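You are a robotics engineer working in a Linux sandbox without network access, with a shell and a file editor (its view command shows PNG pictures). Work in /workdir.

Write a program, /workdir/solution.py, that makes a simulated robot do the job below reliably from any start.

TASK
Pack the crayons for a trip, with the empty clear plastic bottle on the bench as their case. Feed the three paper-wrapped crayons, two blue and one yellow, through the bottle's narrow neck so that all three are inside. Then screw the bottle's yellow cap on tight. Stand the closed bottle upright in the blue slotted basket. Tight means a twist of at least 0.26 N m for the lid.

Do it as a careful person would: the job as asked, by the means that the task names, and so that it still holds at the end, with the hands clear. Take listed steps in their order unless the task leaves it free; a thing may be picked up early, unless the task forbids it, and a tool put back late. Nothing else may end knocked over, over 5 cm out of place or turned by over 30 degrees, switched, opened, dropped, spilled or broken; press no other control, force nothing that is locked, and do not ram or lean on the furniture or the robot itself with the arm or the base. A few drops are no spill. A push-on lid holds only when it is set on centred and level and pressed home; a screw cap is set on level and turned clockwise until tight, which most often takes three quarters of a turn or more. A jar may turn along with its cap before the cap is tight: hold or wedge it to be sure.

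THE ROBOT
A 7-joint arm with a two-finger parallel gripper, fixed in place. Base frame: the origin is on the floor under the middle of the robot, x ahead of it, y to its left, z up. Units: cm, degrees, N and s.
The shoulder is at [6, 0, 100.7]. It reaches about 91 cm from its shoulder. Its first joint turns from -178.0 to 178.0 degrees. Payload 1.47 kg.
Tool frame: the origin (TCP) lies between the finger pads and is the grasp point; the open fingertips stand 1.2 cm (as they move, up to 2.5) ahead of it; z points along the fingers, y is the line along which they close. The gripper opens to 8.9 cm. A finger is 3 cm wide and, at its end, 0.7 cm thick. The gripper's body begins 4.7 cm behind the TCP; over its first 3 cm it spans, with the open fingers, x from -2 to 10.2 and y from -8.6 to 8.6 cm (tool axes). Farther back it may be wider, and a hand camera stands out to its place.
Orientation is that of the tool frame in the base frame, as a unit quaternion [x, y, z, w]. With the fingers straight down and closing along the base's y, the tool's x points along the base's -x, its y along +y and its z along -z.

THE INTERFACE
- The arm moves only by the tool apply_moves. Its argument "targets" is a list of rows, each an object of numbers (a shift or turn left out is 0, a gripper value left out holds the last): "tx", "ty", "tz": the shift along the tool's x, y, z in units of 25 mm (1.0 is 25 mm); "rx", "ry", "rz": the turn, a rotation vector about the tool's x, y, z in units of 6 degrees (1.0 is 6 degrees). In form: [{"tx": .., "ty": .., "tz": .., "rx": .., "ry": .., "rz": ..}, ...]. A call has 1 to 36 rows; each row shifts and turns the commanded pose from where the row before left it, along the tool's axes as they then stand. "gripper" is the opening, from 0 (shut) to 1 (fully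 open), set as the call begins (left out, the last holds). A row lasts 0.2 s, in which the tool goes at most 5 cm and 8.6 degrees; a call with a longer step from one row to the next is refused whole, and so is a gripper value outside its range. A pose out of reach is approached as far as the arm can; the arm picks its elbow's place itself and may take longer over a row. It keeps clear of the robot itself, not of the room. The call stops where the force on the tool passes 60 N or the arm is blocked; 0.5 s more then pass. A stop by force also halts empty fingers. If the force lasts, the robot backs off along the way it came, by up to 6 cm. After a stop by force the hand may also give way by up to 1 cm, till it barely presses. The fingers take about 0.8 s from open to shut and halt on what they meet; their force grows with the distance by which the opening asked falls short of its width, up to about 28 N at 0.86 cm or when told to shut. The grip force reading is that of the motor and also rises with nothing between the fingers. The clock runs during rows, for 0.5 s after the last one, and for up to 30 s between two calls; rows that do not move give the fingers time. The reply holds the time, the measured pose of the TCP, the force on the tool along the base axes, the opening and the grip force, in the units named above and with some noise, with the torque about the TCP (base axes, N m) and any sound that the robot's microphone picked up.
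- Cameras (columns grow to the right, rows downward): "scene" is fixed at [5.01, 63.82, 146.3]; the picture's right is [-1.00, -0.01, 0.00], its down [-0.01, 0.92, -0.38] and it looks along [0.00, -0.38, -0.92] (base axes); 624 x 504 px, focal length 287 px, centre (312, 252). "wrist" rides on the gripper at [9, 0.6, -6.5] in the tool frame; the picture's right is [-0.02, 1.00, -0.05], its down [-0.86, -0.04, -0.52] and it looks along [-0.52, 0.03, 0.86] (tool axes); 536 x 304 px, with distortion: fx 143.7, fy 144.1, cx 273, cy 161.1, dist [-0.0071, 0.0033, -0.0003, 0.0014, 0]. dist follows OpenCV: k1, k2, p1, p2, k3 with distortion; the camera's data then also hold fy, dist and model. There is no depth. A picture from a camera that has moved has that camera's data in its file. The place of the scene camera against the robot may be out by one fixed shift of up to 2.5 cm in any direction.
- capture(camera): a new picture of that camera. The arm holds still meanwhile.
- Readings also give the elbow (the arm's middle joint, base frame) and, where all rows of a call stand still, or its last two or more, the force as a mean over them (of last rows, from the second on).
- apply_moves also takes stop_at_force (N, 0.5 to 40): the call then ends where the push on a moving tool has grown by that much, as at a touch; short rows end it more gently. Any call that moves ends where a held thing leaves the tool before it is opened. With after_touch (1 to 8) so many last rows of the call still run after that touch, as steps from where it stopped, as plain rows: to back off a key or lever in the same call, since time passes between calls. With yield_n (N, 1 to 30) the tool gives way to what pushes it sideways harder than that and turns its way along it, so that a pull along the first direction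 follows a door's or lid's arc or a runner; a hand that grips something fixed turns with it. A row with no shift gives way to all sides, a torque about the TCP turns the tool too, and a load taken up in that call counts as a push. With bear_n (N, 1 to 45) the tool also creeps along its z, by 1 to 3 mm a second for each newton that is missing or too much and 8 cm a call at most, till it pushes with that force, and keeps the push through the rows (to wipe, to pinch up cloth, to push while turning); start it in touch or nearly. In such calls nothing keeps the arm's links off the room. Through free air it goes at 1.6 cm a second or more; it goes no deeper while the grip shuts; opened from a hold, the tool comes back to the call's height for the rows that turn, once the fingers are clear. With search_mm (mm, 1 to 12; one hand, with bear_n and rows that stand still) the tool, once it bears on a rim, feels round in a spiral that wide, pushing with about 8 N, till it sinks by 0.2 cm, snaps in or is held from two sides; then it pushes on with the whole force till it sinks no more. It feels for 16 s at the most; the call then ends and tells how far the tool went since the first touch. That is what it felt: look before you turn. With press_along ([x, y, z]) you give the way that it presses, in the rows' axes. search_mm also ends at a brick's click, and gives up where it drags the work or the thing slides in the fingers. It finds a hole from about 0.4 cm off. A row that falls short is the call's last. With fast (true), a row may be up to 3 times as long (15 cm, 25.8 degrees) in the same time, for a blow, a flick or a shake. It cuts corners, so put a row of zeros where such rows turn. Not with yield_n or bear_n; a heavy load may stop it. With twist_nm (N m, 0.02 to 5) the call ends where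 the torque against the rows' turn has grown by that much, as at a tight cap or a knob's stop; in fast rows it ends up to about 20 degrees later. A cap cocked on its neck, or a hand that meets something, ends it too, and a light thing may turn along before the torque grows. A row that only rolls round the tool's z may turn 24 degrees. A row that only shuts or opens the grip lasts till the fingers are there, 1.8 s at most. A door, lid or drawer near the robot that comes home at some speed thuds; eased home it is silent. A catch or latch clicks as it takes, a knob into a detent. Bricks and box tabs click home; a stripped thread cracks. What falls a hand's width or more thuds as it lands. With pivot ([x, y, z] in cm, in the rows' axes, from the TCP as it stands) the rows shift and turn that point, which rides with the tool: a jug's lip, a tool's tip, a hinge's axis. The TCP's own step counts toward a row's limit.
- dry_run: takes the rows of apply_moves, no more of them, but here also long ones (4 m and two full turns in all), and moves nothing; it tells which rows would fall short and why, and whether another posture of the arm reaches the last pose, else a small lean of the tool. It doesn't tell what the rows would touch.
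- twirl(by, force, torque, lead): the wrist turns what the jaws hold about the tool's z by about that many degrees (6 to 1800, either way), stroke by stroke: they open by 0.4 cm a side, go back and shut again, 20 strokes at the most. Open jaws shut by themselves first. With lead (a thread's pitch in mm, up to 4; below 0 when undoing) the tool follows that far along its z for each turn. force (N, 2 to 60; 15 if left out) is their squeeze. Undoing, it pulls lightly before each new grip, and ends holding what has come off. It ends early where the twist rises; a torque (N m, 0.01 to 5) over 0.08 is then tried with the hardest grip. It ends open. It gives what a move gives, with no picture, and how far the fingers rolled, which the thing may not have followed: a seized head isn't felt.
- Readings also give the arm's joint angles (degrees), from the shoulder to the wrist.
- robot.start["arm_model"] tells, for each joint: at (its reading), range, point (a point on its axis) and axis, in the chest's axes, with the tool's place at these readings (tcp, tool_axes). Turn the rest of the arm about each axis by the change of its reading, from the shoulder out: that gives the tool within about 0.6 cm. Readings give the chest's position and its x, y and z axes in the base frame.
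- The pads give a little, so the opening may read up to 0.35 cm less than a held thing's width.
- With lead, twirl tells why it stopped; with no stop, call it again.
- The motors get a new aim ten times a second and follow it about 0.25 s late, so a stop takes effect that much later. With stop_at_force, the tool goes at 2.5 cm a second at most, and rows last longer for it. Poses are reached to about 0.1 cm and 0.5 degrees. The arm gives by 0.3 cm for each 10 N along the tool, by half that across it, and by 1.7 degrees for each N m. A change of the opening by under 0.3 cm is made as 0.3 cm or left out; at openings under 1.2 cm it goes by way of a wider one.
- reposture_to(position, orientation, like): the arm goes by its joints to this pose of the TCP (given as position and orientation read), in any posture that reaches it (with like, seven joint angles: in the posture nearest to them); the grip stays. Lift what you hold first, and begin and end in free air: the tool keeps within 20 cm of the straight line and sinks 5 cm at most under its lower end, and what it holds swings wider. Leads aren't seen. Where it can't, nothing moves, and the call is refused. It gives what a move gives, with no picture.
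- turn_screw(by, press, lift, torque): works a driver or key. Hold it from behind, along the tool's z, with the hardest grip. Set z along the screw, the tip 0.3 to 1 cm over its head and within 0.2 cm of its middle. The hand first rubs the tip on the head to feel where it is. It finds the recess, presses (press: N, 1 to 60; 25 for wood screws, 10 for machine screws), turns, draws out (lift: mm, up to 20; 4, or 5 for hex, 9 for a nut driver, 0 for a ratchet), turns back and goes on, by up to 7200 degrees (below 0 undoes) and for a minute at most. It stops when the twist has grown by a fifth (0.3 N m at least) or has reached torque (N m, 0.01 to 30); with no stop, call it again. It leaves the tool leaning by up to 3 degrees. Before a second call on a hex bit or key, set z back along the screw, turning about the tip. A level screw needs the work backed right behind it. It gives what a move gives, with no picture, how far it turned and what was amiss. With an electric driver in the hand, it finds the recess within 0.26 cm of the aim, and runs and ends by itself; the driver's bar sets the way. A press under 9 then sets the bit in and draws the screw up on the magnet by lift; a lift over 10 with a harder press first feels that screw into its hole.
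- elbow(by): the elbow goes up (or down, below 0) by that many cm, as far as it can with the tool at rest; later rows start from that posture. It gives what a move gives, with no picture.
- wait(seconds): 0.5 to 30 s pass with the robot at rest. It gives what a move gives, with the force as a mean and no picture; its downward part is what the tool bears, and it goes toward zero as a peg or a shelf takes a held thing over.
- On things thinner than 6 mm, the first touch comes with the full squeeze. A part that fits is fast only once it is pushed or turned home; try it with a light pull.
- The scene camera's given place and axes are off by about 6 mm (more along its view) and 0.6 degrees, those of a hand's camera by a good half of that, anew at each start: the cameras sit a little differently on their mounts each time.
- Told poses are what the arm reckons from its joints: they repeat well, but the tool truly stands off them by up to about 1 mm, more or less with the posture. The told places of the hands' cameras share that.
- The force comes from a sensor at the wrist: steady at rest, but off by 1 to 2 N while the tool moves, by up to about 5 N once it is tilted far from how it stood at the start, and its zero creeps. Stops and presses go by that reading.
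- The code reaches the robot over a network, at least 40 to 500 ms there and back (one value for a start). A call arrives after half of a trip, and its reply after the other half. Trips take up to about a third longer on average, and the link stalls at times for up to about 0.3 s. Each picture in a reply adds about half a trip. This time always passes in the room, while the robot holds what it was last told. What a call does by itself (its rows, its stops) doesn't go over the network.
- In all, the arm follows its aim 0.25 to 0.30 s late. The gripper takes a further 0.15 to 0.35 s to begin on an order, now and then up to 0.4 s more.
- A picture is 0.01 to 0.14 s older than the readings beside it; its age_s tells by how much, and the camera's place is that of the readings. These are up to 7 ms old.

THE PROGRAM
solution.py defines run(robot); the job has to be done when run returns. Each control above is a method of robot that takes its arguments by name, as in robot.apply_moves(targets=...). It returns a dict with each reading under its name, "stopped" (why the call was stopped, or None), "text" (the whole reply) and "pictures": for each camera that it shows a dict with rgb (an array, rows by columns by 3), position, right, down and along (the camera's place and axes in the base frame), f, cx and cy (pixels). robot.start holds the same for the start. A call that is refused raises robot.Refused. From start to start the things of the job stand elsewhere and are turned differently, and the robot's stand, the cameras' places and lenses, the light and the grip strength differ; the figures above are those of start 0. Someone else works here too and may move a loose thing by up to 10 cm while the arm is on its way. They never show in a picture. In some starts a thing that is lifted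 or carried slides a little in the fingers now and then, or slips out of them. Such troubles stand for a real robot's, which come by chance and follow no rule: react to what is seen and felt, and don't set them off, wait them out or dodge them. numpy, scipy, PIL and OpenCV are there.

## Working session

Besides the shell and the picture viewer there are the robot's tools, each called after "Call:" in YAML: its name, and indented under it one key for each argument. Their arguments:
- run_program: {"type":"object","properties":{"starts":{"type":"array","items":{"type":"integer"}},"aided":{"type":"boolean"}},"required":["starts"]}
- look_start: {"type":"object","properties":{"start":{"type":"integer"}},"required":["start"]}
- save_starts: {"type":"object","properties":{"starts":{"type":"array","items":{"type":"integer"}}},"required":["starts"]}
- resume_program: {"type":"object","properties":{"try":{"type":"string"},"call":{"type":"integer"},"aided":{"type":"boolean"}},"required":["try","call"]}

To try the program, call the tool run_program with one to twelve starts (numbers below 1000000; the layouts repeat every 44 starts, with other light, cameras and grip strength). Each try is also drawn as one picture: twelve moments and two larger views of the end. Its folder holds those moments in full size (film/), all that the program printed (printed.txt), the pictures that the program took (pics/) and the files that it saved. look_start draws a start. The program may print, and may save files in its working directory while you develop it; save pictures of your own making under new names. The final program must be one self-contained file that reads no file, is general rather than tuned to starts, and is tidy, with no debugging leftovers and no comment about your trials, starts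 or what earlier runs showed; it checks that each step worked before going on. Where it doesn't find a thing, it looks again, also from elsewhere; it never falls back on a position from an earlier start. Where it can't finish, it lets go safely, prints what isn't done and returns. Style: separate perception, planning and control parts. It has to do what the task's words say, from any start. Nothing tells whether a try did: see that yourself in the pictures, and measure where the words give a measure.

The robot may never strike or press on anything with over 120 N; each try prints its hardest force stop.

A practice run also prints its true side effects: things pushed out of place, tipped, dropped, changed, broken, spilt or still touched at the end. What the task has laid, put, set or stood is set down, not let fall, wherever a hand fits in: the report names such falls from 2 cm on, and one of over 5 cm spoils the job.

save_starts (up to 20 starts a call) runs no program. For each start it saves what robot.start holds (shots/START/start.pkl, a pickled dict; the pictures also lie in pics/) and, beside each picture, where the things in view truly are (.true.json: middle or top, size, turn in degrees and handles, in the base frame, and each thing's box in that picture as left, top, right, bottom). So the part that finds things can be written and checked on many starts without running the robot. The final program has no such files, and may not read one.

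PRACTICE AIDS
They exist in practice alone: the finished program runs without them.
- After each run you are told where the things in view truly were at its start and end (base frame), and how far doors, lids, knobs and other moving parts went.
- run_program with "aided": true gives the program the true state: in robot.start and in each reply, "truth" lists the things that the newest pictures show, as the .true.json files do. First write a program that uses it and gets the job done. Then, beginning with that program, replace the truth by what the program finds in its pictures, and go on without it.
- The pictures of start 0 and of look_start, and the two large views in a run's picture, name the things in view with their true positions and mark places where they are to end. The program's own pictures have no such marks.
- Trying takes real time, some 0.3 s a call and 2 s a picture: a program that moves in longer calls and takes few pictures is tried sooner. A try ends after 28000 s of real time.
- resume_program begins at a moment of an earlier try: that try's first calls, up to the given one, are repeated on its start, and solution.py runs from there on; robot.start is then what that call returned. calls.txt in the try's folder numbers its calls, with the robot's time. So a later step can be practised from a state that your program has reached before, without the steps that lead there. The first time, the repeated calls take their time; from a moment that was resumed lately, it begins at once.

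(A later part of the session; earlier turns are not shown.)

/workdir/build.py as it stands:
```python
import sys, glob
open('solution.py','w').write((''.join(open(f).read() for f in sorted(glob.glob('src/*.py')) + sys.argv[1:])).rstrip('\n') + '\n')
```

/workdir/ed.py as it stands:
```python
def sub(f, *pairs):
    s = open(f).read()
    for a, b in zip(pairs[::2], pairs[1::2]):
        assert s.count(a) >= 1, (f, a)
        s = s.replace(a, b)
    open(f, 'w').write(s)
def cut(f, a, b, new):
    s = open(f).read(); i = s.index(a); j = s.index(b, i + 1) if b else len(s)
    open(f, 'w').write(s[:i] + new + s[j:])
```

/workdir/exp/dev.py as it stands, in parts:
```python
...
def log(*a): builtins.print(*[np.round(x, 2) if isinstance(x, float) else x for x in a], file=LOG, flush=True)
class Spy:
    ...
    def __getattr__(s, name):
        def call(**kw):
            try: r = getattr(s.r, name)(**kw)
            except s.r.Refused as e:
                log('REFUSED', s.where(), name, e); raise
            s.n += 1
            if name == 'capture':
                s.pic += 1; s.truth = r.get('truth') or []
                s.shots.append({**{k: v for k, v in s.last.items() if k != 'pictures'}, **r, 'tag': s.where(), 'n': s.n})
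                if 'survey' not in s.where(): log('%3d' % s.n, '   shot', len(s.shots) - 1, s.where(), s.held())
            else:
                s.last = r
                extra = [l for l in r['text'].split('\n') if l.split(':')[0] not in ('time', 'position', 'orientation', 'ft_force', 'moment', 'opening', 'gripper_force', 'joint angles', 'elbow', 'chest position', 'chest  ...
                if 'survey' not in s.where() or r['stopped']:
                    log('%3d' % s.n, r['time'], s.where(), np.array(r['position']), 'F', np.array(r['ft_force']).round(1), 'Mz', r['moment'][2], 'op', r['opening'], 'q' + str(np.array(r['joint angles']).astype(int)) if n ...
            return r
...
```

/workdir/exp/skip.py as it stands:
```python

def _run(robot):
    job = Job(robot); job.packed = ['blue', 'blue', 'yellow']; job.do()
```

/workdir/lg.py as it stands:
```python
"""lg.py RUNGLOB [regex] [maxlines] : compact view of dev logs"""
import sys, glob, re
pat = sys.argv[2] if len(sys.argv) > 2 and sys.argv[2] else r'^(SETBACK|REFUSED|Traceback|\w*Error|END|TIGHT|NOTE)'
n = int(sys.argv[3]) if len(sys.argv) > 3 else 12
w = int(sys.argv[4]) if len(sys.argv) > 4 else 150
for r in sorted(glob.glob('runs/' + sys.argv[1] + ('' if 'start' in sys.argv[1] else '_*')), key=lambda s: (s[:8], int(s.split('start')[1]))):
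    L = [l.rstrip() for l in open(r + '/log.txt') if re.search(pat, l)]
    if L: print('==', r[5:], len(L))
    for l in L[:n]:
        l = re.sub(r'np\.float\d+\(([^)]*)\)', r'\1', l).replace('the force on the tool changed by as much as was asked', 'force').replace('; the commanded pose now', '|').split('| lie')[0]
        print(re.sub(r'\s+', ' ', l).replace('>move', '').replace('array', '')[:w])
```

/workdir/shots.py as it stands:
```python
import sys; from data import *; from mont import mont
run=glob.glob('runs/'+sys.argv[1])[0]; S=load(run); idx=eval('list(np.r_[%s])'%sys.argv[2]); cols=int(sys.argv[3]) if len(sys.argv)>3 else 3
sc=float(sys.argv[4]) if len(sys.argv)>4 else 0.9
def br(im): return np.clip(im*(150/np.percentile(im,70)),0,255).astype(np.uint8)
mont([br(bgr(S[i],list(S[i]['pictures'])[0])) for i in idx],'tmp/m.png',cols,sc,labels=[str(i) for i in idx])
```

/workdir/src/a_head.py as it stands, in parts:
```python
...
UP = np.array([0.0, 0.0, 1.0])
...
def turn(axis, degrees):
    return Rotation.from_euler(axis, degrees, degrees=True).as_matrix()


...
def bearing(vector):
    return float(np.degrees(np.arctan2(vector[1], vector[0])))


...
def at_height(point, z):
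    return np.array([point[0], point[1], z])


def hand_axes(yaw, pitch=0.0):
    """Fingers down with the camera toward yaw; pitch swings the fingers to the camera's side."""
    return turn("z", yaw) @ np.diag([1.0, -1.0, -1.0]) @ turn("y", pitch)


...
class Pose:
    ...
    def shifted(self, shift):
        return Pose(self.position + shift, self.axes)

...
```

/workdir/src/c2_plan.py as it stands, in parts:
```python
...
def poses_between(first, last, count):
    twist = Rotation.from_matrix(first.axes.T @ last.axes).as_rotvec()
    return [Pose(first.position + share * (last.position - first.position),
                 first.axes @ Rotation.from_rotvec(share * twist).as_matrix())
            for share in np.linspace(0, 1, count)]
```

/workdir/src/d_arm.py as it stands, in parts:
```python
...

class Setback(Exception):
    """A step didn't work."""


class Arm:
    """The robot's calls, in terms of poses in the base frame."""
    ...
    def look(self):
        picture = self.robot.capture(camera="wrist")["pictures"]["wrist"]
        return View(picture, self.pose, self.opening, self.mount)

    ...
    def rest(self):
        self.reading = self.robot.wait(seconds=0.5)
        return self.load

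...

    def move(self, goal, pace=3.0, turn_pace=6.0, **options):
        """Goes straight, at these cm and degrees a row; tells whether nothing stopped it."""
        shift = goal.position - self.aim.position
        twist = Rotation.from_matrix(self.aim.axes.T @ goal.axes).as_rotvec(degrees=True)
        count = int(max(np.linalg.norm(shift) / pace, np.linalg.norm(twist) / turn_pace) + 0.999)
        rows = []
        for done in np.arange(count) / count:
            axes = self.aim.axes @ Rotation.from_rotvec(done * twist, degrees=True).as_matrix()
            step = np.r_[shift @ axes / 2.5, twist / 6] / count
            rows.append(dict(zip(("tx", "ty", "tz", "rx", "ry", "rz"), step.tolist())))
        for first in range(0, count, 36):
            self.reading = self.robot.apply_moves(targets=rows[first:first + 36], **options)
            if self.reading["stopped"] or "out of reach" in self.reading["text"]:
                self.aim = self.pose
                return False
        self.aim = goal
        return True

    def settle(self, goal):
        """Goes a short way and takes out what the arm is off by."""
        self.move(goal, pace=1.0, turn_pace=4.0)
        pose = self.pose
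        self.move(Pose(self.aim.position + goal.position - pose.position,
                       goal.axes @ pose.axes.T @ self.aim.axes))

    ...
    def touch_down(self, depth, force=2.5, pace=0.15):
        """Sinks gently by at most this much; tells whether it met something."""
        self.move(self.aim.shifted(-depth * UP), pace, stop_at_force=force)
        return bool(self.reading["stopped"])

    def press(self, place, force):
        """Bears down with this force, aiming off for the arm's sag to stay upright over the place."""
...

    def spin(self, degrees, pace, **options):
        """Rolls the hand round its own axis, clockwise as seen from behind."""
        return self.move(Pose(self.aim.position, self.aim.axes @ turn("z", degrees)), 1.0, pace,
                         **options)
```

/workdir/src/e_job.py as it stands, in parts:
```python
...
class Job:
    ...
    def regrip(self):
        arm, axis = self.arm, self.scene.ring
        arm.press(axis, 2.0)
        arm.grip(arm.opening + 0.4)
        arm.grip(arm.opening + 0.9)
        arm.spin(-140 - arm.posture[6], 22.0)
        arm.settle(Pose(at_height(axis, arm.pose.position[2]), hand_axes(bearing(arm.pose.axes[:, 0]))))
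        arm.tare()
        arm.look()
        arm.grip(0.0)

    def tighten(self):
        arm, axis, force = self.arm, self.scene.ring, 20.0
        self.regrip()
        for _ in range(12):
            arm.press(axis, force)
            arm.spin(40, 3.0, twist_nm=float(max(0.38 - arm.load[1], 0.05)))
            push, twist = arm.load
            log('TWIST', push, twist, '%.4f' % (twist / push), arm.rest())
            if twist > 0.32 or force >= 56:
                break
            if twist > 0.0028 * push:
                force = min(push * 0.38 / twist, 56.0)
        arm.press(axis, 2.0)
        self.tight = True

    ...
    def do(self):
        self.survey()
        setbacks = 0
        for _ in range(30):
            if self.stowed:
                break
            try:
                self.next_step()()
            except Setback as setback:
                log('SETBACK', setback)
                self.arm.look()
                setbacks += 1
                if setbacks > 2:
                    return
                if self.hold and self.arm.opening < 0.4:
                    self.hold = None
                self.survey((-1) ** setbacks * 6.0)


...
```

```bash
cd /workdir && python3 lg.py 020 . 90 135
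```

```text
== 020_start39 285
SCENE 75.07 Vessel(foot=([52.37, 30.13, 75.07]), heights=(0, 21.0), radii=(7.0, 10.35)) ring [28.41 45.19 95.08] cap [37.9 38.77 75.73]
PLAN the cap CapGrasp(yaw=195.0, pitch=0.0) 2.49 [ 50.56 4.68 -0. 93.74 -0. 81.59 -144.43]
 40 58.2 pick_cap>grip [ 66.87 -11.86 108.03] F [0.2 0.2 0.5] Mz -0.02 op 4.55
 41 62.2 pick_cap>go_to>swing [ 37.89 38.78 107.46] F [ 0.2 -0.2 0. ] Mz 0.0 op 4.55 q[ 41 4 9 93 0 81 -144]
 42 64.9 pick_cap>go_to [37.9 38.78 81.79] F [0.4 0.3 0. ] Mz 0.01 op 4.55
 43 shot 19 pick_cap>look
CAP [37.9 38.68 75.72]
 44 66.9 pick_cap>settle [37.9 38.65 79.38] F [ 0.1 -0.1 0.1] Mz 0.02 op 4.55
 45 68.0 pick_cap>settle [37.91 38.65 79.4 ] F [ 0.4 -0.3 0.1] Mz 0.02 op 4.55
 46 70.2 pick_cap>touch_down [37.94 38.67 77.76] F [ 0.3 0. -0.1] Mz 0.01 op 4.55
 47 72.2 pick_cap>grip [37.94 38.69 77.8 ] F [ 0.5 -0.2 0.1] Mz 0.0 op 3.12
HOLD [0.04 0. 2.73]
 48 shot 20 pick_cap>look HELD lid [-0.06 -0.01 2.1 ] tilt 0
PLAN the neck None 0.35 [63.62 5.09 -0. 93.05 -0. 81.86 -0. ]
 49 74.8 go_to>withdraw>rise [37.89 38.66 81.79] F [ 0.5 -0.3 -0.2] Mz 0.0 op 3.12
 50 75.9 set_cap_on>go_to>withdraw [37.87 38.8 81.73] F [ 0.3 0.2 -0.1] Mz 0.0 op 3.12
 51 78.6 set_cap_on>go_to>withdraw [ 37.9 38.75 107.37] F [ 0.5 0.2 -0.1] Mz 0.0 op 3.12
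 52 80.8 set_cap_on>go_to>swing [ 35.78 40.45 107.42] F [-0.4 1. 0.2] Mz 0.0 op 0.0 q[ 39 4 15 93 -1 81 -110] heard: thud | stopped: th
SETBACK the arm was stopped on its way
 53 shot 21 look
SCENE 75.07 Vessel(foot=([52.34, 30.04, 75.07]), heights=(0, 21.0), radii=(7.0, 10.35)) ring [28.43 45.17 95.08] cap [36.03 40.44 75.74
PLAN the cap CapGrasp(yaw=15.0, pitch=-12.0) 7.05 [48.88 14.95 1.05 78.81 6.6 96.08 35.05]
 93 138.7 pick_cap>grip [ 68.13 -19.03 108.01] F [-0.3 0.1 0.8] Mz 0.02 op 4.6
 94 141.0 pick_cap>go_to>swing [ 36.16 40.61 107.72] F [ 0.1 0. -0.6] Mz 0.0 op 4.6 q[48 14 2 79 6 96 35]
 95 143.7 pick_cap>go_to [36.33 40.56 82.11] F [ 0.2 0.2 -0.2] Mz 0.01 op 4.6
 96 shot 41 pick_cap>look
CAP [36.08 40.44 75.72]
 97 145.8 pick_cap>settle [36.3 40.54 79.59] F [ 0.5 0. -0.1] Mz 0.01 op 4.6
 98 147.0 pick_cap>settle [36.49 40.55 79.67] F [-0.1 0.3 0. ] Mz 0.01 op 4.6
 99 149.1 pick_cap>touch_down [36.5 40.53 78.09] F [ 0.4 -0.1 -0.4] Mz -0.01 op 4.6
100 150.8 pick_cap>grip [36.5 40.51 78.09] F [ 0.2 -0.3 -0.2] Mz -0.01 op 3.12
HOLD [ 0.21 -0. 3.04]
101 shot 42 pick_cap>look HELD lid [0.09 0. 2.42] tilt 0
LOW None
PLAN a free spot Pose(position=([16.81, 53.06, 77.93]), axes=([[-0.26, 0.97, 0.05],
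 [ 0.94, 0.26, -0.2 ],
 [-0.21, 0. , -0.98]])) 2.06 [ 81.41 25.2 -0.84 63.88 -4.69 101.83 -25.03]
102 154.0 go_to>withdraw>rise [36.54 40.55 82.07] F [ 0.1 -0.2 -0.3] Mz -0.01 op 3.12
103 155.3 lay_down>go_to>withdraw [36.34 40.54 82.07] F [ 0.3 0. -0.2] Mz 0.0 op 3.12
104 158.0 lay_down>go_to>withdraw [ 36.33 40.54 107.74] F [ 0.5 0.1 -0.6] Mz 0.01 op 3.12
105 161.1 lay_down>go_to>swing [ 16.84 53.05 107.66] F [0.5 0. 0.2] Mz -0.01 op 3.12 q[ 79 25 2 64 -5 101 -24]
106 163.8 lay_down>go_to [16.89 53.09 81.99] F [0.2 0.1 0.4] Mz -0.02 op 3.12
107 168.4 lay_down>touch_down [16.87 53.09 77.89] F [ 0.4 -0.1 0.7] Mz -0.02 op 3.12 stopped in row 18: force
108 169.9 lay_down>grip [16.87 53.1 77.89] F [0.2 0.1 0. ] Mz -0.01 op 3.52
109 171.4 lay_down>grip [16.86 53.11 77.89] F [ 0.1 -0.1 0.2] Mz -0.01 op 4.72
110 173.1 lay_down>rise [16.83 53.03 81.9 ] F [ 0.2 -0.2 0. ] Mz 0.0 op 4.72
111 174.2 lay_down>grip [16.84 53.06 81.9 ] F [0. 0.1 0. ] Mz 0.0 op 4.72
112 shot 43 lay_down>look
PLAN the cap CapGrasp(yaw=105.0, pitch=0.0) 0.04 [ 78.2 11.91 -0. 84.56 -0. 83.53 -26.8 ]
113 176.3 pick_cap>withdraw>rise [16.84 53.06 81.9 ] F [0.1 0.2 0.2] Mz -0.01 op 4.72
114 177.4 pick_cap>withdraw [16.73 53. 82.01] F [0.4 0. 0.2] Mz -0.02 op 4.72
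115 180.3 pick_cap>withdraw [ 16.67 52.99 107.77] F [0.3 0.1 0.3] Mz -0.02 op 4.72
116 181.3 pick_cap>grip [ 16.68 52.98 107.72] F [0.2 0.5 0. ] Mz -0.02 op 4.72
117 182.9 pick_cap>go_to>swing [ 16.97 52.49 107.48] F [ 0. -0.2 -0.1] Mz -0.01 op 4.72 q[ 73 11 5 84 -1 83 -26]
118 186.4 pick_cap>go_to [16.96 52.49 81.83] F [0.2 0.3 0.1] Mz 0.0 op 4.72
119 shot 44 pick_cap>look
CAP [16.92 52.69 75.72]
120 188.4 pick_cap>settle [16.91 52.72 79.43] F [ 0.4 0.3 -0.1] Mz 0.01 op 4.72
121 189.6 pick_cap>settle [16.9 52.7 79.35] F [ 0.5 0.2 -0.1] Mz 0.0 op 4.72
122 191.7 pick_cap>touch_down [16.92 52.7 77.75] F [ 0.5 0. -0.3] Mz -0.01 op 4.72
123 193.8 pick_cap>grip [16.95 52.71 77.74] F [ 0.6 0.1 -0.3] Mz 0.0 op 3.12
HOLD [-0.01 -0. 2.67]
124 shot 45 pick_cap>look HELD lid [ 0.01 -0.04 2.04] tilt 0
PLAN the neck None 0.09 [63.59 5.17 -0. 92.96 -0. 81.87 -0. ]
125 196.3 go_to>withdraw>rise [16.92 52.68 81.85] F [ 0.2 0.2 -0.1] Mz -0.01 op 3.12
126 197.4 set_cap_on>go_to>withdraw [17.03 52.6 81.83] F [ 0.4 0.3 -0.3] Mz 0.01 op 3.12
127 200.1 set_cap_on>go_to>withdraw [ 16.99 52.58 107.37] F [ 0.3 0. -0.3] Mz -0.01 op 3.12
128 201.8 set_cap_on>go_to>swing [ 28.47 45.13 107.6 ] F [ 0.4 -0.1 -0.3] Mz 0.0 op 3.12 q[66 5 -3 93 0 81 0]
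129 203.0 set_cap_on>go_to [ 28.42 45.2 104.61] F [ 0.4 0.2 -0.1] Mz 0.0 op 3.12
130 shot 46 set_cap_on>look HELD lid [-0.01 -0.02 2.01] tilt 0
131 208.3 set_cap_on [ 28.47 45.17 104.64] F [ 0.2 0.1 -0.2] Mz -0.01 op 3.12
132 shot 47 set_cap_on>look HELD lid [-0.04 0.01 2.04] tilt 0
RING [Sighting(place=([28.38, 45.12, 95.08]), score=0.7708836738795212, eye=([ 32.16, 53.53, 111.07]), yaw=0.0, colour='yellow'), Sight
133 210.8 set_cap_on>settle [28.44 45.17 99.84] F [ 0.5 0.1 -0.1] Mz 0.0 op 3.12
134 211.9 set_cap_on>settle [28.44 45.15 99.73] F [ 0.2 0.1 -0.2] Mz 0.0 op 3.12
135 shot 48 set_cap_on>look HELD lid [0. 0.07 2.03] tilt 0
136 213.8 set_cap_on>tare>rest [28.44 45.15 99.74] F [0.4 0.3 0. ] Mz 0.0 op 3.12
137 215.2 set_cap_on>tare>rest [28.44 45.15 99.74] F [0.3 0.1 0. ] Mz 0.0 op 3.12
138 218.5 set_cap_on>touch_down [28.47 45.1 98.39] F [0.3 0.2 0.6] Mz -0.01 op 3.12 stopped in row 12: force
ON [ 0.04 -0.02 -0.77]
139 shot 49 set_cap_on>look HELD lid [0.06 0.04 1.99] tilt 0
140 220.1 set_cap_on>run_cap_down>press [28.47 45.13 98.39] F [-0.2 -0.5 3.3] Mz -0.01 op 3.12
141 222.7 set_cap_on>run_cap_down>spin [28.47 45.09 98.32] F [ 0.9 -0.4 2.5] Mz 0.02 op 3.12
142 223.8 set_cap_on>run_cap_down>press [28.52 45.14 98.3 ] F [ 1.1 -0.8 5.9] Mz 0.02 op 3.12
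143 225.1 set_cap_on>run_cap_down>press [28.49 45.11 98.3 ] F [0.8 0.1 7.5] Mz -0.01 op 3.12
144 227.8 set_cap_on>run_cap_down>spin [28.54 45.16 98.21] F [ 0.8 -0.1 5.9] Mz 0.02 op 3.12
145 229.1 set_cap_on>run_cap_down>press [28.35 45.13 98.21] F [ 1.9 0.2 11.3] Mz 0.0 op 3.12
146 230.2 set_cap_on>run_cap_down>press [28.4 45.13 98.21] F [ 2.1 1.8 10.1] Mz -0.03 op 3.12
147 231.3 set_cap_on>run_cap_down>press [28.49 45.1 98.18] F [ 1.4 2.3 12.6] Mz 0.02 op 3.12
148 234.2 set_cap_on>run_cap_down>spin [28.48 45.1 98.1 ] F [ 1.1 1.6 11.2] Mz 0.09 op 3.12
```

```bash
cd /workdir && python3 lg.py 020 '^ 52' 1 400; python3 lg.py 020 'TWIST|DOWN' 20; python3 lg.py 020 'regrip' 12;  python3 lg.py 020 '^(16|17)[0-9]' 20; python3 lg.py 020 'stow' 20; cat runs/020_start39/printed.txt | head -5
```

```text
== 020_start39 1
 52 80.8 set_cap_on>go_to>swing [ 35.78 40.45 107.42] F [-0.4 1. 0.2] Mz 0.0 op 0.0 q[ 39 4 15 93 -1 81 -110] heard: thud | stopped: the held thing left the tool; the commanded pose is now the measured one
== 020_start39 13
DOWN [ 0.04 -0.02 -1.06]
TWIST 0.25 0.0 0.0200 [0.15 0.01]
TWIST 0.35 0.0 0.0143 [0.35 0.01]
TWIST 0.25 -0.0 -0.0200 [0.35 0.01]
TWIST 0.05 0.0 0.1000 [ 0.05 -0.01]
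TWIST 0.15 -0.0 -0.0333 [ 0.15 -0.01]
TWIST 0.25 0.0 0.0200 [0.05 0.01]
TWIST 0.15 0.0 0.0333 [ 0.05 -0.01]
TWIST 0.25 0.0 0.0200 [ 0.25 -0.01]
TWIST 0.35 -0.0 -0.0143 [0.35 0.01]
TWIST 0.25 0.0 0.0200 [0.15 0.01]
TWIST 0.05 0.0 0.1000 [ 0.15 -0.01]
TWIST 0.05 0.0 0.1000 [ 0.15 -0.01]
== 020_start39 11
149 235.7 tighten>regrip>press [28.45 45.09 98.11] F [1. 0.1 3.6] Mz -0.01 op 3.12
150 236.8 tighten>regrip>press [28.45 45.11 98.11] F [1.1 0.3 2.4] Mz -0.01 op 3.12
151 238.6 tighten>regrip>grip [28.4 45.09 98.03] F [ 0.3 0. -0.4] Mz 0.0 op 3.52
152 240.1 tighten>regrip>grip [28.4 45.09 98.04] F [ 0.7 0. -0.1] Mz 0.01 op 4.45
153 243.3 tighten>regrip>spin [28.47 45.12 97.97] F [ 0.4 0.2 -0.2] Mz -0.01 op 4.45 out of reach, approached as far as the arm can: row 3 (row 3: the
154 244.5 tighten>regrip>settle [28.47 45.11 97.96] F [ 0.5 0.4 -0.4] Mz 0.0 op 4.45
155 245.6 tighten>regrip>settle [28.47 45.11 97.96] F [ 0.4 0. -0.1] Mz 0.0 op 4.45
156 246.9 tighten>regrip>tare>rest [28.47 45.11 97.96] F [ 0.5 0. -0.3] Mz 0.0 op 4.45
157 248.3 tighten>regrip>tare>rest [28.47 45.11 97.96] F [ 0.3 -0.1 -0.2] Mz -0.01 op 4.45
158 shot 50 tighten>regrip>look HELD lid [0.04 0.03 1.86] tilt 0
159 251.0 tighten>regrip>grip [28.39 45.08 97.95] F [ 0.6 0.3 -0.2] Mz 0.0 op 3.12
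== 020_start39 20
160 252.2 tighten>press [28.39 45.08 97.95] F [ 0.3 0.5 -0.1] Mz 0.0 op 3.12
161 253.6 tighten>press [28.39 45.08 97.95] F [0.4 0.2 0. ] Mz 0.0 op 3.12
162 254.9 tighten>press [28.39 45.08 97.95] F [ 0.5 -0.1 0. ] Mz 0.0 op 3.12
163 256.2 tighten>press [28.39 45.08 97.95] F [ 0.3 0.1 -0.1] Mz -0.01 op 3.12
164 257.5 tighten>press [28.39 45.08 97.95] F [ 0.4 0.2 -0.1] Mz 0.0 op 3.12
165 258.9 tighten>press [28.39 45.08 97.95] F [ 0.5 0.1 -0.2] Mz 0.0 op 3.12
166 260.2 tighten>press [28.39 45.08 97.95] F [ 0.4 0.2 -0.2] Mz 0.0 op 3.12
167 261.5 tighten>press [28.39 45.08 97.95] F [0.2 0.3 0. ] Mz 0.0 op 3.12
168 262.8 tighten>press [28.39 45.08 97.95] F [ 0.5 0.3 -0.2] Mz -0.01 op 3.12
169 264.1 tighten>press [28.39 45.08 97.95] F [0.5 0.4 0. ] Mz 0.0 op 3.12
170 267.9 tighten>spin [28.39 45.08 97.95] F [0.5 0.4 0. ] Mz 0.0 op 3.12
171 269.3 tighten>rest [28.39 45.08 97.95] F [ 0.4 -0.1 -0.1] Mz 0.0 op 3.12
172 270.6 tighten>press [28.39 45.08 97.95] F [0.5 0.4 0.2] Mz 0.0 op 3.12
173 271.9 tighten>press [28.39 45.08 97.95] F [ 0.4 0.1 -0.2] Mz 0.0 op 3.12
174 273.2 tighten>press [28.39 45.08 97.95] F [0.5 0.2 0. ] Mz 0.0 op 3.12
175 274.5 tighten>press [28.39 45.08 97.95] F [ 0.4 0.3 -0.1] Mz 0.0 op 3.12
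176 275.9 tighten>press [28.39 45.08 97.95] F [0.5 0.1 0. ] Mz -0.01 op 3.12
177 277.2 tighten>press [28.39 45.08 97.95] F [ 0.7 0.4 -0.1] Mz 0.0 op 3.12
178 278.5 tighten>press [28.39 45.08 97.95] F [ 0.8 0.3 -0.1] Mz -0.01 op 3.12
179 279.8 tighten>press [28.39 45.08 97.95] F [0.6 0.2 0.2] Mz 0.0 op 3.12
== 020_start39 16
314 477.2 stow>rise [ 28.81 45.2 100.92] F [ 0.5 0.3 -0.3] Mz -0.01 op 3.12
315 shot 51 stow>look HELD lid [ 0.01 -0. 1.82] tilt 0
316 482.0 stow>rise [ 31.18 46.31 121.97] F [ 0.8 0.2 -0.4] Mz -0.02 op 3.12 out of reach, approached as far as the arm can: row 12 (row 12: joint 7 a
317 shot 52 stow>look HELD lid [0.06 0.04 1.87] tilt 0
318 486.0 stow [ 47.31 26.64 122.15] F [0.5 0.1 0.1] Mz 0.01 op 3.12
319 shot 53 stow>look HELD lid [ 0.07 -0.06 1.8 ] tilt 15
320 490.8 stow [52.16 29.88 99.97] F [ 0.4 0.2 -0.2] Mz -0.01 op 3.12
321 492.2 stow>tare>rest [ 52.15 29.91 100.01] F [0.5 0.5 0. ] Mz -0.01 op 3.12
322 493.6 stow>tare>rest [ 52.15 29.91 100.01] F [ 0.7 0.1 -0.1] Mz -0.01 op 3.12
323 497.2 stow>touch_down [52.16 29.89 98.36] F [0.8 0.5 0.7] Mz -0.01 op 3.12 stopped in row 14: force
324 shot 54 stow>look HELD lid [ 0.11 -0.02 1.86] tilt 0
325 499.6 stow>grip [52.16 29.89 98.36] F [0.7 0.3 0. ] Mz -0.01 op 3.52
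326 501.0 stow>rest [52.16 29.89 98.36] F [0.9 0.4 0.3] Mz -0.01 op 3.52
327 502.7 stow>grip [52.16 29.89 98.36] F [0.7 0.4 0.3] Mz -0.01 op 6.05
328 504.8 stow>rise [ 52.18 29.87 104.34] F [0.7 0.4 0.1] Mz -0.01 op 6.05
329 shot 55 stow>look
```

```bash
cd /workdir
python3 - <<'E'
from ed import *
cut('src/d_arm.py','    def move(','    def settle','''    def _run(self, steps, goal, **options):
        """Sends steps (cm and degrees, in the tool's axes); tells whether nothing stopped them."""
        rows = [dict(zip(("tx", "ty", "tz", "rx", "ry", "rz"), (step / ROW_UNITS).tolist()))
                for step in steps]
        for first in range(0, len(rows), 36):
            self.reading = self.robot.apply_moves(targets=rows[first:first + 36], **options)
            if self.reading["stopped"] or "out of reach" in self.reading["text"]:
                self.aim = self.pose
                return False
        self.aim = goal
        return True

    def move(self, goal, pace=3.0, turn_pace=6.0, **options):
        """Goes straight, at these cm and degrees a row; tells whether nothing stopped it."""
        shift = goal.position - self.aim.position
        twist = Rotation.from_matrix(self.aim.axes.T @ goal.axes).as_rotvec(degrees=True)
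        count = int(max(np.linalg.norm(shift) / pace, np.linalg.norm(twist) / turn_pace) + 0.999)
        steps = [np.r_[shift @ pose.axes, twist] / count
                 for pose in poses_between(self.aim, goal, count + 1)[:-1]]
        return self._run(steps, goal, **options)

    def spin(self, degrees, pace, **options):
        """Rolls the hand round its own axis, clockwise as seen from behind."""
        count = int(abs(degrees) / pace) + 1
        return self._run([np.array([0, 0, 0, 0, 0, degrees / count])] * count,
                         Pose(self.aim.position, self.aim.axes @ turn("z", degrees)), **options)

''')
s=open('src/d_arm.py').read(); i=s.rindex('    def spin('); open('src/d_arm.py','w').write(s[:i].rstrip('\n')+'\n\n\n')
sub('src/d_arm.py','class Setback(Exception)','ROW_UNITS = np.array([2.5, 2.5, 2.5, 6.0, 6.0, 6.0])\n\n\nclass Setback(Exception)')
sub('src/e_job.py',"log('TWIST', push, twist, '%.4f' % (twist / push), arm.rest())","log('TWIST', push, twist, '%.4f' % (twist / push), arm.rest(), arm.pose.position - self.scene.mouth, arm.pose.axes[:, 2], arm.opening, arm.reading['gripper_force'])",
"        arm.press(axis, 2.0)\n        self.tight = True","        arm.press(axis, 2.0)\n        arm.look()\n        self.tight = True", "for _ in range(12):","for _ in range(6):","for _ in range(30):","for _ in range(18):")
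E
python3 build.py exp/dev.py exp/skip.py
```

```text
(no output)
```

Call:
run_program:
  starts: [14,102,22]
  aided: true

```text
start 14: the program ran to its end; ended at 174 s after 119 calls; force stops 0; side effects: none; picture: runs/021_start14/film.png
truly, at the start (base frame, cm): crayon middle [21.2, 39.1, 75.6], turned 89.0 degrees; crayon middle [0.3, 54.6, 75.6], turned 3.0 degrees; crayon middle [8.2, 59.1, 75.6], turned -53.0 degrees; water bottle middle [17.5, 46.9, 85.8], turned -60.0 degrees; blue waste basket top [54.8, 30.7, 75.5], turned 45.0 degrees; waste basket middle [54.8, 30.7, 85.7], turned 45.0 degrees; lid middle [37.0, 37.4, 75.8], turned 40.0 degrees
truly, at the end (base frame, cm): crayon middle [21.2, 39.1, 75.6], turned 89.0 degrees; crayon middle [0.3, 54.6, 75.6], turned 3.0 degrees; crayon middle [8.2, 59.1, 75.6], turned -53.0 degrees; water bottle middle [15.5, 47.2, 85.8], turned 40.0 degrees; blue waste basket top [54.8, 30.7, 75.5], turned 45.0 degrees; waste basket middle [54.8, 30.7, 85.7], turned 45.0 degrees; paper ball middle [65.9, 19.1, 77.0], turned 48.0 degrees; paper ball middle [48.6, 50.0, 77.5], turned 3.0 degrees; orange peel middle [57.3, 52.3, 75.8], turned 59.0 degrees; orange peel middle [77.0, 35.1, 75.8], turned 172.0 degrees; paper ball middle [71.7, 53.5, 77.7], turned 10.0 degrees; paper cup middle [64.2, 62.6, 80.8], turned 23.0 degrees; kitchen roll middle [89.1, 46.6, 87.3], turned 70.0 degrees; outer folded bag strip middle [39.2, 62.5, 76.4], its own corners [[27.4, 59.5, 75.2], [35.7, 50.8, 75.2], [43.4, 58.2, 75.2], [35.2, 66.9, 75.2]], 37% lying open; bin bag roll middle [40.7, 63.9, 77.1], turned -46.0 degrees

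start 102: the program ran to its end; ended at 164 s after 113 calls; force stops 0; side effects: none; picture: runs/021_start102/film.png
truly, at the start (base frame, cm): crayon middle [21.2, 39.1, 75.6], turned 89.0 degrees; bottle top [17.5, 46.9, 75.6], turned -60.0 degrees; crayon middle [0.3, 54.6, 75.6], turned 3.0 degrees; crayon middle [8.2, 59.1, 75.6], turned -53.0 degrees; water bottle middle [17.5, 46.9, 85.8], turned -60.0 degrees; blue waste basket top [54.8, 30.7, 75.5], turned 45.0 degrees
truly, at the end (base frame, cm): crayon middle [21.2, 39.1, 75.6], turned 89.0 degrees; bottle top [55.4, 31.2, 76.0], turned -168.0 degrees; crayon middle [0.3, 54.6, 75.6], turned 3.0 degrees; crayon middle [8.2, 59.1, 75.6], turned -53.0 degrees; water bottle middle [55.4, 31.2, 86.2], turned -168.0 degrees; blue waste basket top [54.8, 30.7, 75.5], turned 45.0 degrees; lid middle [55.4, 31.2, 96.6], turned 128.0 degrees; waste basket middle [54.8, 30.7, 85.7], turned 45.0 degrees; paper ball middle [65.9, 19.1, 77.0], turned 48.0 degrees; paper ball middle [48.6, 50.0, 77.5], turned 3.0 degrees; orange peel middle [57.3, 52.3, 75.8], turned 59.0 degrees; paper ball middle [71.7, 53.5, 77.7], turned 10.0 degrees; paper cup middle [64.2, 62.6, 80.8], turned 23.0 degrees; kitchen roll middle [89.1, 46.6, 87.3], turned 70.0 degrees; outer folded bag strip middle [39.2, 62.5, 76.4], its own corners [[27.4, 59.5, 75.2], [35.7, 50.8, 75.2], [43.4, 58.2, 75.2], [35.2, 66.9, 75.2]], 37% lying open; bin bag roll middle [40.7, 63.9, 77.1], turned -46.0 degrees

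start 22: the program ran to its end; ended at 167 s after 150 calls; force stops 0; side effects: bottle/cap is still touched; picture: runs/021_start22/film.png
truly, at the start (base frame, cm): crayon middle [24.3, 60.6, 76.6], turned 81.0 degrees; bottle top [15.5, 65.5, 76.6], turned 151.0 degrees; crayon middle [7.4, 54.8, 76.6], turned -47.0 degrees; crayon middle [5.7, 51.0, 76.6], turned -37.0 degrees; water bottle middle [15.5, 65.5, 86.8], turned 151.0 degrees; lid middle [42.0, 37.3, 76.8], turned 13.0 degrees; paper ball middle [41.9, 55.1, 78.4], turned -17.0 degrees
truly, at the end (base frame, cm): bottle top [15.5, 65.5, 76.6], turned 151.0 degrees; crayon middle [7.4, 54.8, 76.6], turned -47.0 degrees; crayon middle [5.7, 51.0, 76.6], turned -37.0 degrees; water bottle middle [15.5, 65.5, 86.8], turned 151.0 degrees; lid middle [71.1, -5.6, 107.4], turned -94.0 degrees
```

```bash
cd /workdir && python3 lg.py 021 '^(TWIST|DOWN|ON|SETB|Trace|PLAN the cap)|tighten.*HELD' 14
```

```text
== 021_start14 5
PLAN the cap CapGrasp(yaw=30.0, pitch=0.0) 0.63 [50.43 1.4 0. 97.6 0. 80.99 20.44]
ON [ 0.1 -0.01 -0.08]
DOWN [ 0. 0.07 -0.1 ]
TWIST 18.65 0.08 0.0043 [18.25 0. ] [-0.04 -0.09 1.91] [ 0. -0. -1.] 0.0 21.6
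TWIST 54.45 0.11 0.0020 [54.05 0.02] [-0.01 0.03 1.26] [-0. 0.01 -1. ] 0.0 22.1
== 021_start22 5
PLAN the cap CapGrasp(yaw=150.0, pitch=-12.0) 5.44 [ 60.93 5.13 -2.06 91.74 -11.91 83.05 -89.68]
PLAN the cap CapGrasp(yaw=120.0, pitch=0.0) 0.04 [ 56.73 11.29 -0. 83.47 -0. 85.23 -63.26]
SETBACK the hand has no clear way to the neck
SETBACK the hand has no clear way to the neck
SETBACK the hand has no clear way to the neck
== 021_start102 7
PLAN the cap CapGrasp(yaw=120.0, pitch=0.0) 0.59 [ 50.36 1.59 -0. 97.52 0. 80.88 -69.62]
ON [-0.02 0.06 -0.78]
DOWN [ 0.17 0.06 -1.11]
 80 shot 25 tighten>regrip>look HELD lid [ 0.04 -0.13 1.84] tilt 0
TWIST 18.6 0.1 0.0054 [18.6 0.05] [0.07 0.07 1.52] [ 0.02 0.01 -1. ] 3.15 27.8
TWIST 41.8 0.22 0.0053 [42. 0.13] [-0.36 -0.57 0.26] [-0.02 -0.03 -1. ] 3.12 27.2
 97 shot 26 tighten>look HELD lid [-0.05 0.02 0.6 ] tilt 2
```

```bash
cd /workdir && python3 lg.py 021_start102 '^ (8[2-9]|9[0-6]) ' 16 170; python3 lg.py 021_start14 '^ (5[5-9]|6[0-9]|7[0-6]) ' 24 150; python3 shots.py 021_start14 21:26 3 0.9
```

```text
== 021_start102 15
 82 112.1 tighten>press [17.45 46.92 98.08] F [-0.1 -0.7 4.7] Mz 0.02 op 3.15
 83 113.2 tighten>press [17.51 46.92 98.07] F [-0.4 -1.4 9.6] Mz 0.04 op 3.15
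 84 114.7 tighten>press [17.51 47.03 98.06] F [-1. -1.5 18.2] Mz 0.02 op 3.15
 85 115.6 tighten>press [17.54 46.92 98.04] F [-0.1 -1.1 20. ] Mz 0.02 op 3.15
 86 119.2 tighten>spin [17.54 46.94 98.01] F [-0.3 0.4 18.7] Mz 0.11 op 3.15
 87 120.4 tighten>rest [17.55 46.93 98.01] F [-0.4 0.4 18.7] Mz 0.06 op 3.15
 88 121.9 tighten>press [17.58 46.94 98. ] F [ 0.4 1. 32.3] Mz 0.03 op 3.15
 89 123.5 tighten>press [17.57 46.92 97.99] F [ 2.7 4.4 44.9] Mz 0.03 op 3.15
 90 124.8 tighten>press [17.51 46.82 97.99] F [ 4. 5.3 56.6] Mz 0.03 op 3.15
 91 130.0 tighten>spin [17.12 46.3 96.75] F [ 0.2 0.6 41.9] Mz 0.23 op 3.12
 92 131.2 tighten>rest [17.12 46.29 96.75] F [ 0.1 0.5 42.1] Mz 0.14 op 3.12
 93 133.1 tighten>press [17.35 46.65 96.72] F [-1.3 -3.5 24.2] Mz 0.02 op 3.12
 94 134.9 tighten>press [17.51 46.79 96.78] F [ 0.3 -1. 5.1] Mz 0.02 op 3.12
 95 135.8 tighten>press [17.5 46.81 96.78] F [ 0.2 -1.2 3.8] Mz 0.01 op 3.12
 96 136.8 tighten>press [17.45 46.92 96.8 ] F [ 0.2 -0.6 2.1] Mz 0.0 op 3.12
== 021_start14 22
 55 77.3 set_cap_on [ 17.49 46.93 104.68] F [ 0.4 0.1 -0.1] Mz 0.0 op 3.16
 56 shot 22 set_cap_on>look HELD lid [ 0.01 -0.03 1.98] tilt 0
 57 79.4 set_cap_on>settle [17.46 46.83 99.77] F [ 0. 0.4 -0.1] Mz 0.0 op 3.16
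 58 80.4 set_cap_on>settle [17.55 46.78 99.78] F [ 0. 0.2 -0.3] Mz 0.0 op 3.16
 59 shot 23 set_cap_on>look HELD lid [-0.05 -0.01 1.98] tilt 1
 60 82.0 set_cap_on>tare>rest [17.56 46.78 99.77] F [ 0.1 0.4 -0.3] Mz 0.0 op 3.16
 61 83.2 set_cap_on>tare>rest [17.56 46.78 99.77] F [ 0.1 0.2 -0.3] Mz 0.0 op 3.16
 62 85.4 set_cap_on>touch_down [17.57 46.82 99.08] F [-0.2 -0.1 0.4] Mz 0.0 op 3.16 stopped in row 7: force
 63 shot 24 set_cap_on>look HELD lid [-0.01 -0.02 1.98] tilt 1
 64 86.7 run_cap_down>press [17.58 46.82 99.08] F [ 0.2 -0.3 1.6] Mz 0.0 op 3.16
 65 87.7 run_cap_down>press [17.59 46.87 99.07] F [-0.1 -0.3 5.6] Mz 0.01 op 3.16
 66 88.7 run_cap_down>press [17.56 46.81 99.08] F [0.4 0.1 4.2] Mz 0.0 op 3.16
 67 91.0 set_cap_on>run_cap_down>spin [17.49 46.79 99.07] F [-0.4 0.2 3.6] Mz 0.01 op 3.16
 68 92.0 run_cap_down>press [17.62 46.88 99.09] F [-0.6 -0.1 6.8] Mz 0.01 op 3.16
 69 94.7 set_cap_on>run_cap_down>spin [17.67 46.86 99.08] F [0.6 0.3 6.8] Mz 0.0 op 3.16
 70 95.9 run_cap_down>press [17.62 46.86 99.08] F [ 1.4 -0.2 11.3] Mz 0.0 op 3.16
 71 98.6 set_cap_on>run_cap_down>spin [17.53 46.9 99.06] F [-0.3 -0.8 10.7] Mz 0.01 op 3.16
 72 99.8 regrip>press [17.49 46.78 99.06] F [-0.2 0. 2.6] Mz 0.0 op 3.16
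 73 100.9 tighten>regrip>grip [17.48 46.79 98.93] F [0.2 0.1 0.6] Mz 0.0 op 3.56 heard: thud
 74 102.3 tighten>regrip>grip [17.49 46.79 98.92] F [ 0.2 0.1 -0.1] Mz 0.0 op 4.43
 75 105.8 tighten>regrip>spin [17.45 46.81 98.95] F [ 0.1 -0.1 -0.1] Mz 0.0 op 4.43
 76 106.8 regrip>settle [17.46 46.8 98.94] F [0. 0. 0.] Mz 0.0 op 4.43
```

View /workdir/tmp/m.png

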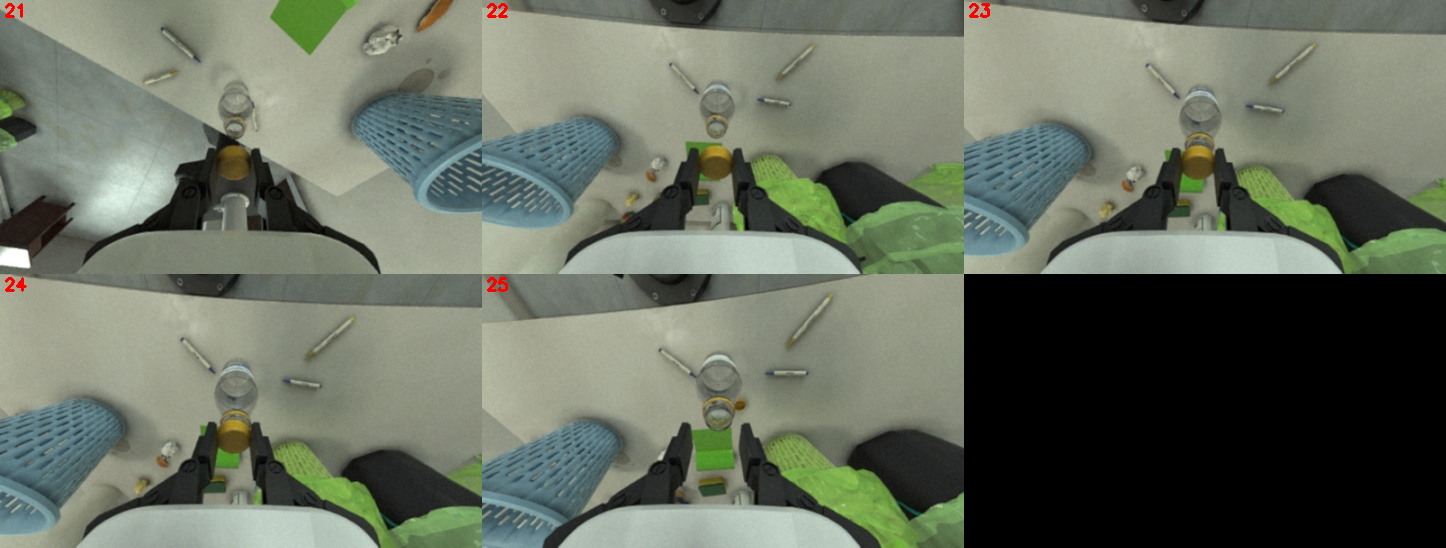

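```bash
cd /workdir && cat > exp/peck.py <<'E'

def _run(robot):
    arm = Arm(robot); home = Pose(np.array([17.5, 46.9, 99.4]), hand_axes(bearing(arm.pose.axes[:, 0])))
    for dx, dy in [(0,0),(.1,0),(-.1,0),(0,.1),(0,-.1),(.2,0),(-.2,0),(0,.2),(0,-.2),(-.1,.1),(.1,.1),(-.1,-.1),(0,0)]:
        arm.settle(home.shifted(np.array([dx, dy, 0])))
        p = arm.pose.position
        arm.touch_down(1.2, 1.5, 0.12)
        log('NOTE', dx, dy, p - home.position, arm.pose.position - home.position)
        arm.move(Pose(at_height(arm.aim.position, 99.4), arm.aim.axes), 0.3)
    arm.look(); log('NOTE', [t['centre'] for t in SPY.truth if t['name'] == 'water bottle'])
    for dx, dy in [(.25, 0), (0, -.25), (-.3, .2)]:
        arm.settle(home.shifted(np.array([dx, dy, -0.2])))
        r = arm.reading = robot.apply_moves(targets=[{'tz': 0}] * 3, bear_n=5, search_mm=5); arm.aim = arm.pose
        log('NOTE', dx, dy, arm.pose.position - home.position, r['stopped'], r['text'][-250:].replace('\n', '|'))
        arm.move(Pose(at_height(arm.aim.position, 99.8), arm.aim.axes), 0.3); arm.aim = arm.pose
        arm.look(); log('NOTE', [t['centre'] for t in SPY.truth if t['name'] == 'water bottle'])
E
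python3 build.py exp/dev.py exp/peck.py
```

```text
(no output)
```

Call:
resume_program:
  try: "021_start14"
  call: 61
  aided: true

```text
start 14: the program ran to its end; ended at 231 s after 68 calls; force stops 0; side effects: bottle/cap is still touched; picture: runs/022_start14/film.png
truly, at the start (base frame, cm): crayon middle [21.2, 39.1, 75.6], turned 89.0 degrees; crayon middle [0.3, 54.6, 75.6], turned 3.0 degrees; crayon middle [8.2, 59.1, 75.6], turned -53.0 degrees; water bottle middle [17.5, 46.9, 85.8], turned -60.0 degrees; blue waste basket top [54.8, 30.7, 75.5], turned 45.0 degrees; waste basket middle [54.8, 30.7, 85.7], turned 45.0 degrees; lid middle [37.0, 37.4, 75.8], turned 40.0 degrees
truly, at the end (base frame, cm): crayon middle [21.2, 39.1, 75.6], turned 89.0 degrees; bottle top [17.7, 47.2, 76.7], turned -46.0 degrees; crayon middle [0.3, 54.6, 75.6], turned 3.0 degrees; crayon middle [8.2, 59.1, 75.6], turned -53.0 degrees; water bottle middle [17.7, 47.2, 86.9], turned -46.0 degrees; blue waste basket top [54.8, 30.7, 75.5], turned 45.0 degrees; lid middle [17.7, 47.2, 97.6], turned -124.0 degrees; green basket's bag middle [23.8, 78.4, 89.0]; green basket's bag drawstring middle [24.0, 79.3, 89.3]; waste basket middle [24.0, 78.3, 85.7], turned 44.0 degrees; outer folded bag strip middle [39.2, 62.5, 76.4], its own corners [[27.4, 59.5, 75.2], [35.7, 50.8, 75.2], [43.4, 58.2, 75.2], [35.2, 66.9, 75.2]], 37% lying open; orange peel middle [23.9, 78.3, 83.2], turned 114.0 degrees; bin bag roll middle [40.7, 63.9, 77.1], turned -46.0 degrees; inner folded bag strip middle [40.7, 63.8, 76.8], its own corners [[35.2, 66.9, 75.2], [43.5, 58.3, 75.2], [45.1, 59.7, 75.3], [36.8, 68.4, 75.3]], 15% lying open; wad of stained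 kitchen paper middle [24.1, 78.5, 79.1], turned 129.0 degrees; paper ball middle [48.6, 50.0, 77.5], turned 3.0 degrees
```

```bash
cd /workdir && python3 lg.py 022 '' 24 330
```

```text
== 022_start14 20
NOTE 0 0 [-0.06 0.06 -0.03] [-0.08 0.07 -0.32]
NOTE 0.1 0 [ 0.11 0. -0.02] [ 0.07 -0.01 -0.31]
NOTE -0.1 0 [-0.07 0.02 0.1 ] [-0.06 0.05 -0.94]
NOTE 0 0.1 [-0.02 0.09 -0.06] [-0.01 0.08 -0.96]
NOTE 0 -0.1 [ 0.01 -0.18 -0.04] [ 0.02 -0.11 -0.96]
NOTE 0.2 0 [0.16 0. 0. ] [ 0.18 0.03 -1. ]
NOTE -0.2 0 [-0.17 0.01 0.01] [-0.18 -0.03 -0.95]
NOTE 0 0.2 [ 0.01 0.17 -0.02] [ 0. 0.22 -0.98]
NOTE 0 -0.2 [ 0.06 -0.17 -0.02] [ 0.04 -0.16 -0.97]
NOTE -0.1 0.1 [-0.1 0.11 -0.02] [-0.07 0.15 -0.97]
NOTE 0.1 0.1 [0.11 0.15 0.03] [ 0.1 0.16 -0.95]
NOTE -0.1 -0.1 [-0.14 -0.04 0.06] [-0.12 -0.06 -0.95]
NOTE 0 0 [ 0.03 0. -0.03] [ 0.03 0.02 -0.97]
NOTE [[17.6, 46.9, 86.8]]
NOTE 0.25 0 [ 0.01 0.57 -0.98] None |elbow: [8.4, 6.38, 129.71]|joints allow a turn about the tool's z of: [320.0, -20.0]|the tool went since the first touch: [-0.16, 0.5, -0.01]|chest position: [0.02, -0.01, 100.7]|chest axes: [[1.0, 0.0, 0.0], [0.0, 1.0, 0.0001], [0.0, -0.0001, 1.0]]
NOTE [[17.5, 47.4, 87.0]]
NOTE 0 -0.25 [ 0.51 -0.08 -1. ] None |elbow: [8.0, 5.89, 129.81]|joints allow a turn about the tool's z of: [320.0, -20.0]|the tool went since the first touch: [0.48, 0.08, -0.02]|chest position: [0.02, -0.01, 100.7]|chest axes: [[1.0, 0.0, 0.0], [0.0, 1.0, 0.0001], [0.0, -0.0001, 1.0]]
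NOTE [[18.2, 46.7, 86.9]]
NOTE -0.3 0.2 [ 0.2 0.42 -0.98] None ]|elbow: [8.31, 6.19, 129.7]|joints allow a turn about the tool's z of: [320.0, -20.0]|the tool went since the first touch: [0.49, 0.14, -0.01]|chest position: [0.02, -0.0, 100.7]|chest axes: [[1.0, 0.0, 0.0], [0.0, 1.0, 0.0001], [0.0, -0.0001, 1.0]]
NOTE [[17.7, 47.2, 87.0]]
```

```bash
cd /workdir && cat > exp/peck.py <<'E'

def _run(robot):
    arm = Arm(robot); axes = hand_axes(bearing(arm.pose.axes[:, 0]) - 150)
    def bottle():
        arm.look(); return np.array([t['centre'] for t in SPY.truth if t['name'] == 'water bottle'][0])
    arm.spin(150, 20)
    for dx, dy, mm, f in [(.2, 0, 4, 5), (0, -.2, 4, 5), (-.3, .2, 6, 5), (.1, .1, 3, 8), (-.15, 0, 3, 3), (0, 0.3, 6, 8)]:
        b = bottle(); log('NOTE bottle', b)
        if b[2] > 86: break
        home = Pose(at_height(b, 99.3), axes)
        arm.settle(home.shifted(np.array([dx, dy, 0]))); t0 = arm.reading['time']
        r = arm.reading = robot.apply_moves(targets=[{'tz': 0}] * 3, bear_n=f, search_mm=mm); arm.aim = arm.pose
        log('NOTE', dx, dy, mm, r['time'] - t0, arm.pose.position - home.position, r['stopped'], [l for l in r['text'].split('\n') if 'touch' in l], bottle() - b)
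        arm.reading = robot.reposture_to(position=arm.reading['position'], orientation=arm.reading['orientation'], like=arm.reading['joint angles']); arm.aim = arm.pose
        if arm.pose.position[2] < 98.8:
            arm.press(arm.pose.position, 5); arm.spin(-100, 12); log('NOTE undone', arm.pose.position, arm.load)
        arm.move(Pose(at_height(arm.aim.position, 99.9), arm.aim.axes), 0.3)
        arm.move(Pose(arm.aim.position, axes))
    arm.move(Pose(arm.aim.position + 10 * UP, hand_axes(0, -50)))
E
python3 build.py exp/dev.py exp/peck.py
```

```text
(no output)
```

Call:
resume_program:
  try: "021_start14"
  call: 61
  aided: true

```text
start 14: the program ran to its end; ended at 213 s after 46 calls; force stops 0; side effects: bottle tipped; bottle/cap is still touched; picture: runs/023_start14/film.png
truly, at the start (base frame, cm): crayon middle [21.2, 39.1, 75.6], turned 89.0 degrees; crayon middle [0.3, 54.6, 75.6], turned 3.0 degrees; crayon middle [8.2, 59.1, 75.6], turned -53.0 degrees; water bottle middle [17.5, 46.9, 85.8], turned -60.0 degrees; blue waste basket top [54.8, 30.7, 75.5], turned 45.0 degrees; waste basket middle [54.8, 30.7, 85.7], turned 45.0 degrees; lid middle [37.0, 37.4, 75.8], turned 40.0 degrees
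truly, at the end (base frame, cm): bottle top [-0.3, 47.1, 95.6], turned -127.0 degrees; crayon middle [0.3, 54.6, 75.6], turned 3.0 degrees; crayon middle [8.2, 59.1, 75.6], turned -53.0 degrees; water bottle middle [7.7, 47.1, 102.1], turned -127.0 degrees; blue waste basket top [54.8, 30.7, 75.5], turned 45.0 degrees; lid middle [16.0, 47.0, 108.8], turned 15.0 degrees; green basket's bag middle [23.8, 78.4, 89.0]; green basket's bag drawstring middle [24.0, 79.3, 89.3]; waste basket middle [24.0, 78.3, 85.7], turned 44.0 degrees; orange peel middle [23.9, 78.3, 83.2], turned 114.0 degrees; outer folded bag strip middle [39.2, 62.5, 76.4], its own corners [[27.4, 59.5, 75.2], [35.7, 50.8, 75.2], [43.4, 58.2, 75.2], [35.2, 66.9, 75.2]], 37% lying open; bin bag roll middle [40.7, 63.9, 77.1], turned -46.0 degrees; inner folded bag strip middle [40.7, 63.8, 76.8], its own corners [[35.2, 66.9, 75.2], [43.5, 58.3, 75.2], [45.1, 59.7, 75.3], [36.8, 68.4, 75.3]], 15% lying open; wad of stained kitchen paper middle [24.1, 78.5, 79.1], turned 129.0 degrees
```

```bash
cd /workdir && python3 lg.py 023 '' 24 230
```

```text
== 023_start14 12
NOTE bottle [17.5 46.9 85.8]
NOTE 0.2 0 4 17.6 [ 0.28 0.14 -0.23] None ['the tool went since the first touch: [0.14, 0.05, 0.0]'] [0.2 0.1 0. ]
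NOTE bottle [17.7 47. 85.8]
NOTE 0 -0.2 4 17.5 [ 0.04 -0.2 -0.22] None ['the tool went since the first touch: [0.05, -0.17, -0.01]'] [ 0. -0.1 0. ]
NOTE bottle [17.7 46.9 85.8]
NOTE -0.3 0.2 6 17.6 [-0.5 -0.21 -0.24] None ['the tool went since the first touch: [-0.29, -0.43, -0.01]'] [-0.3 -0.3 0. ]
NOTE bottle [17.3 46.6 85.8]
NOTE 0.1 0.1 3 17.5 [ 0.17 0.45 -0.26] None ['the tool went since the first touch: [0.08, 0.2, -0.03]'] [0.1 0.3 0. ]
NOTE bottle [17.4 46.9 85.8]
NOTE -0.15 0 3 14.9 [ 0.11 0.12 -0.84] stopped in row 3: it sank and bears again, or is held from two sides; the commanded pose is now the measured one ['the tool went since the first touch: [0.15, 0.08, -0.64]'] [-0.1 -0.1 0.1]
NOTE undone [17.49 47.07 98.43] [ 5.3 -0.01]
NOTE bottle [17.3 46.8 87.4]
```

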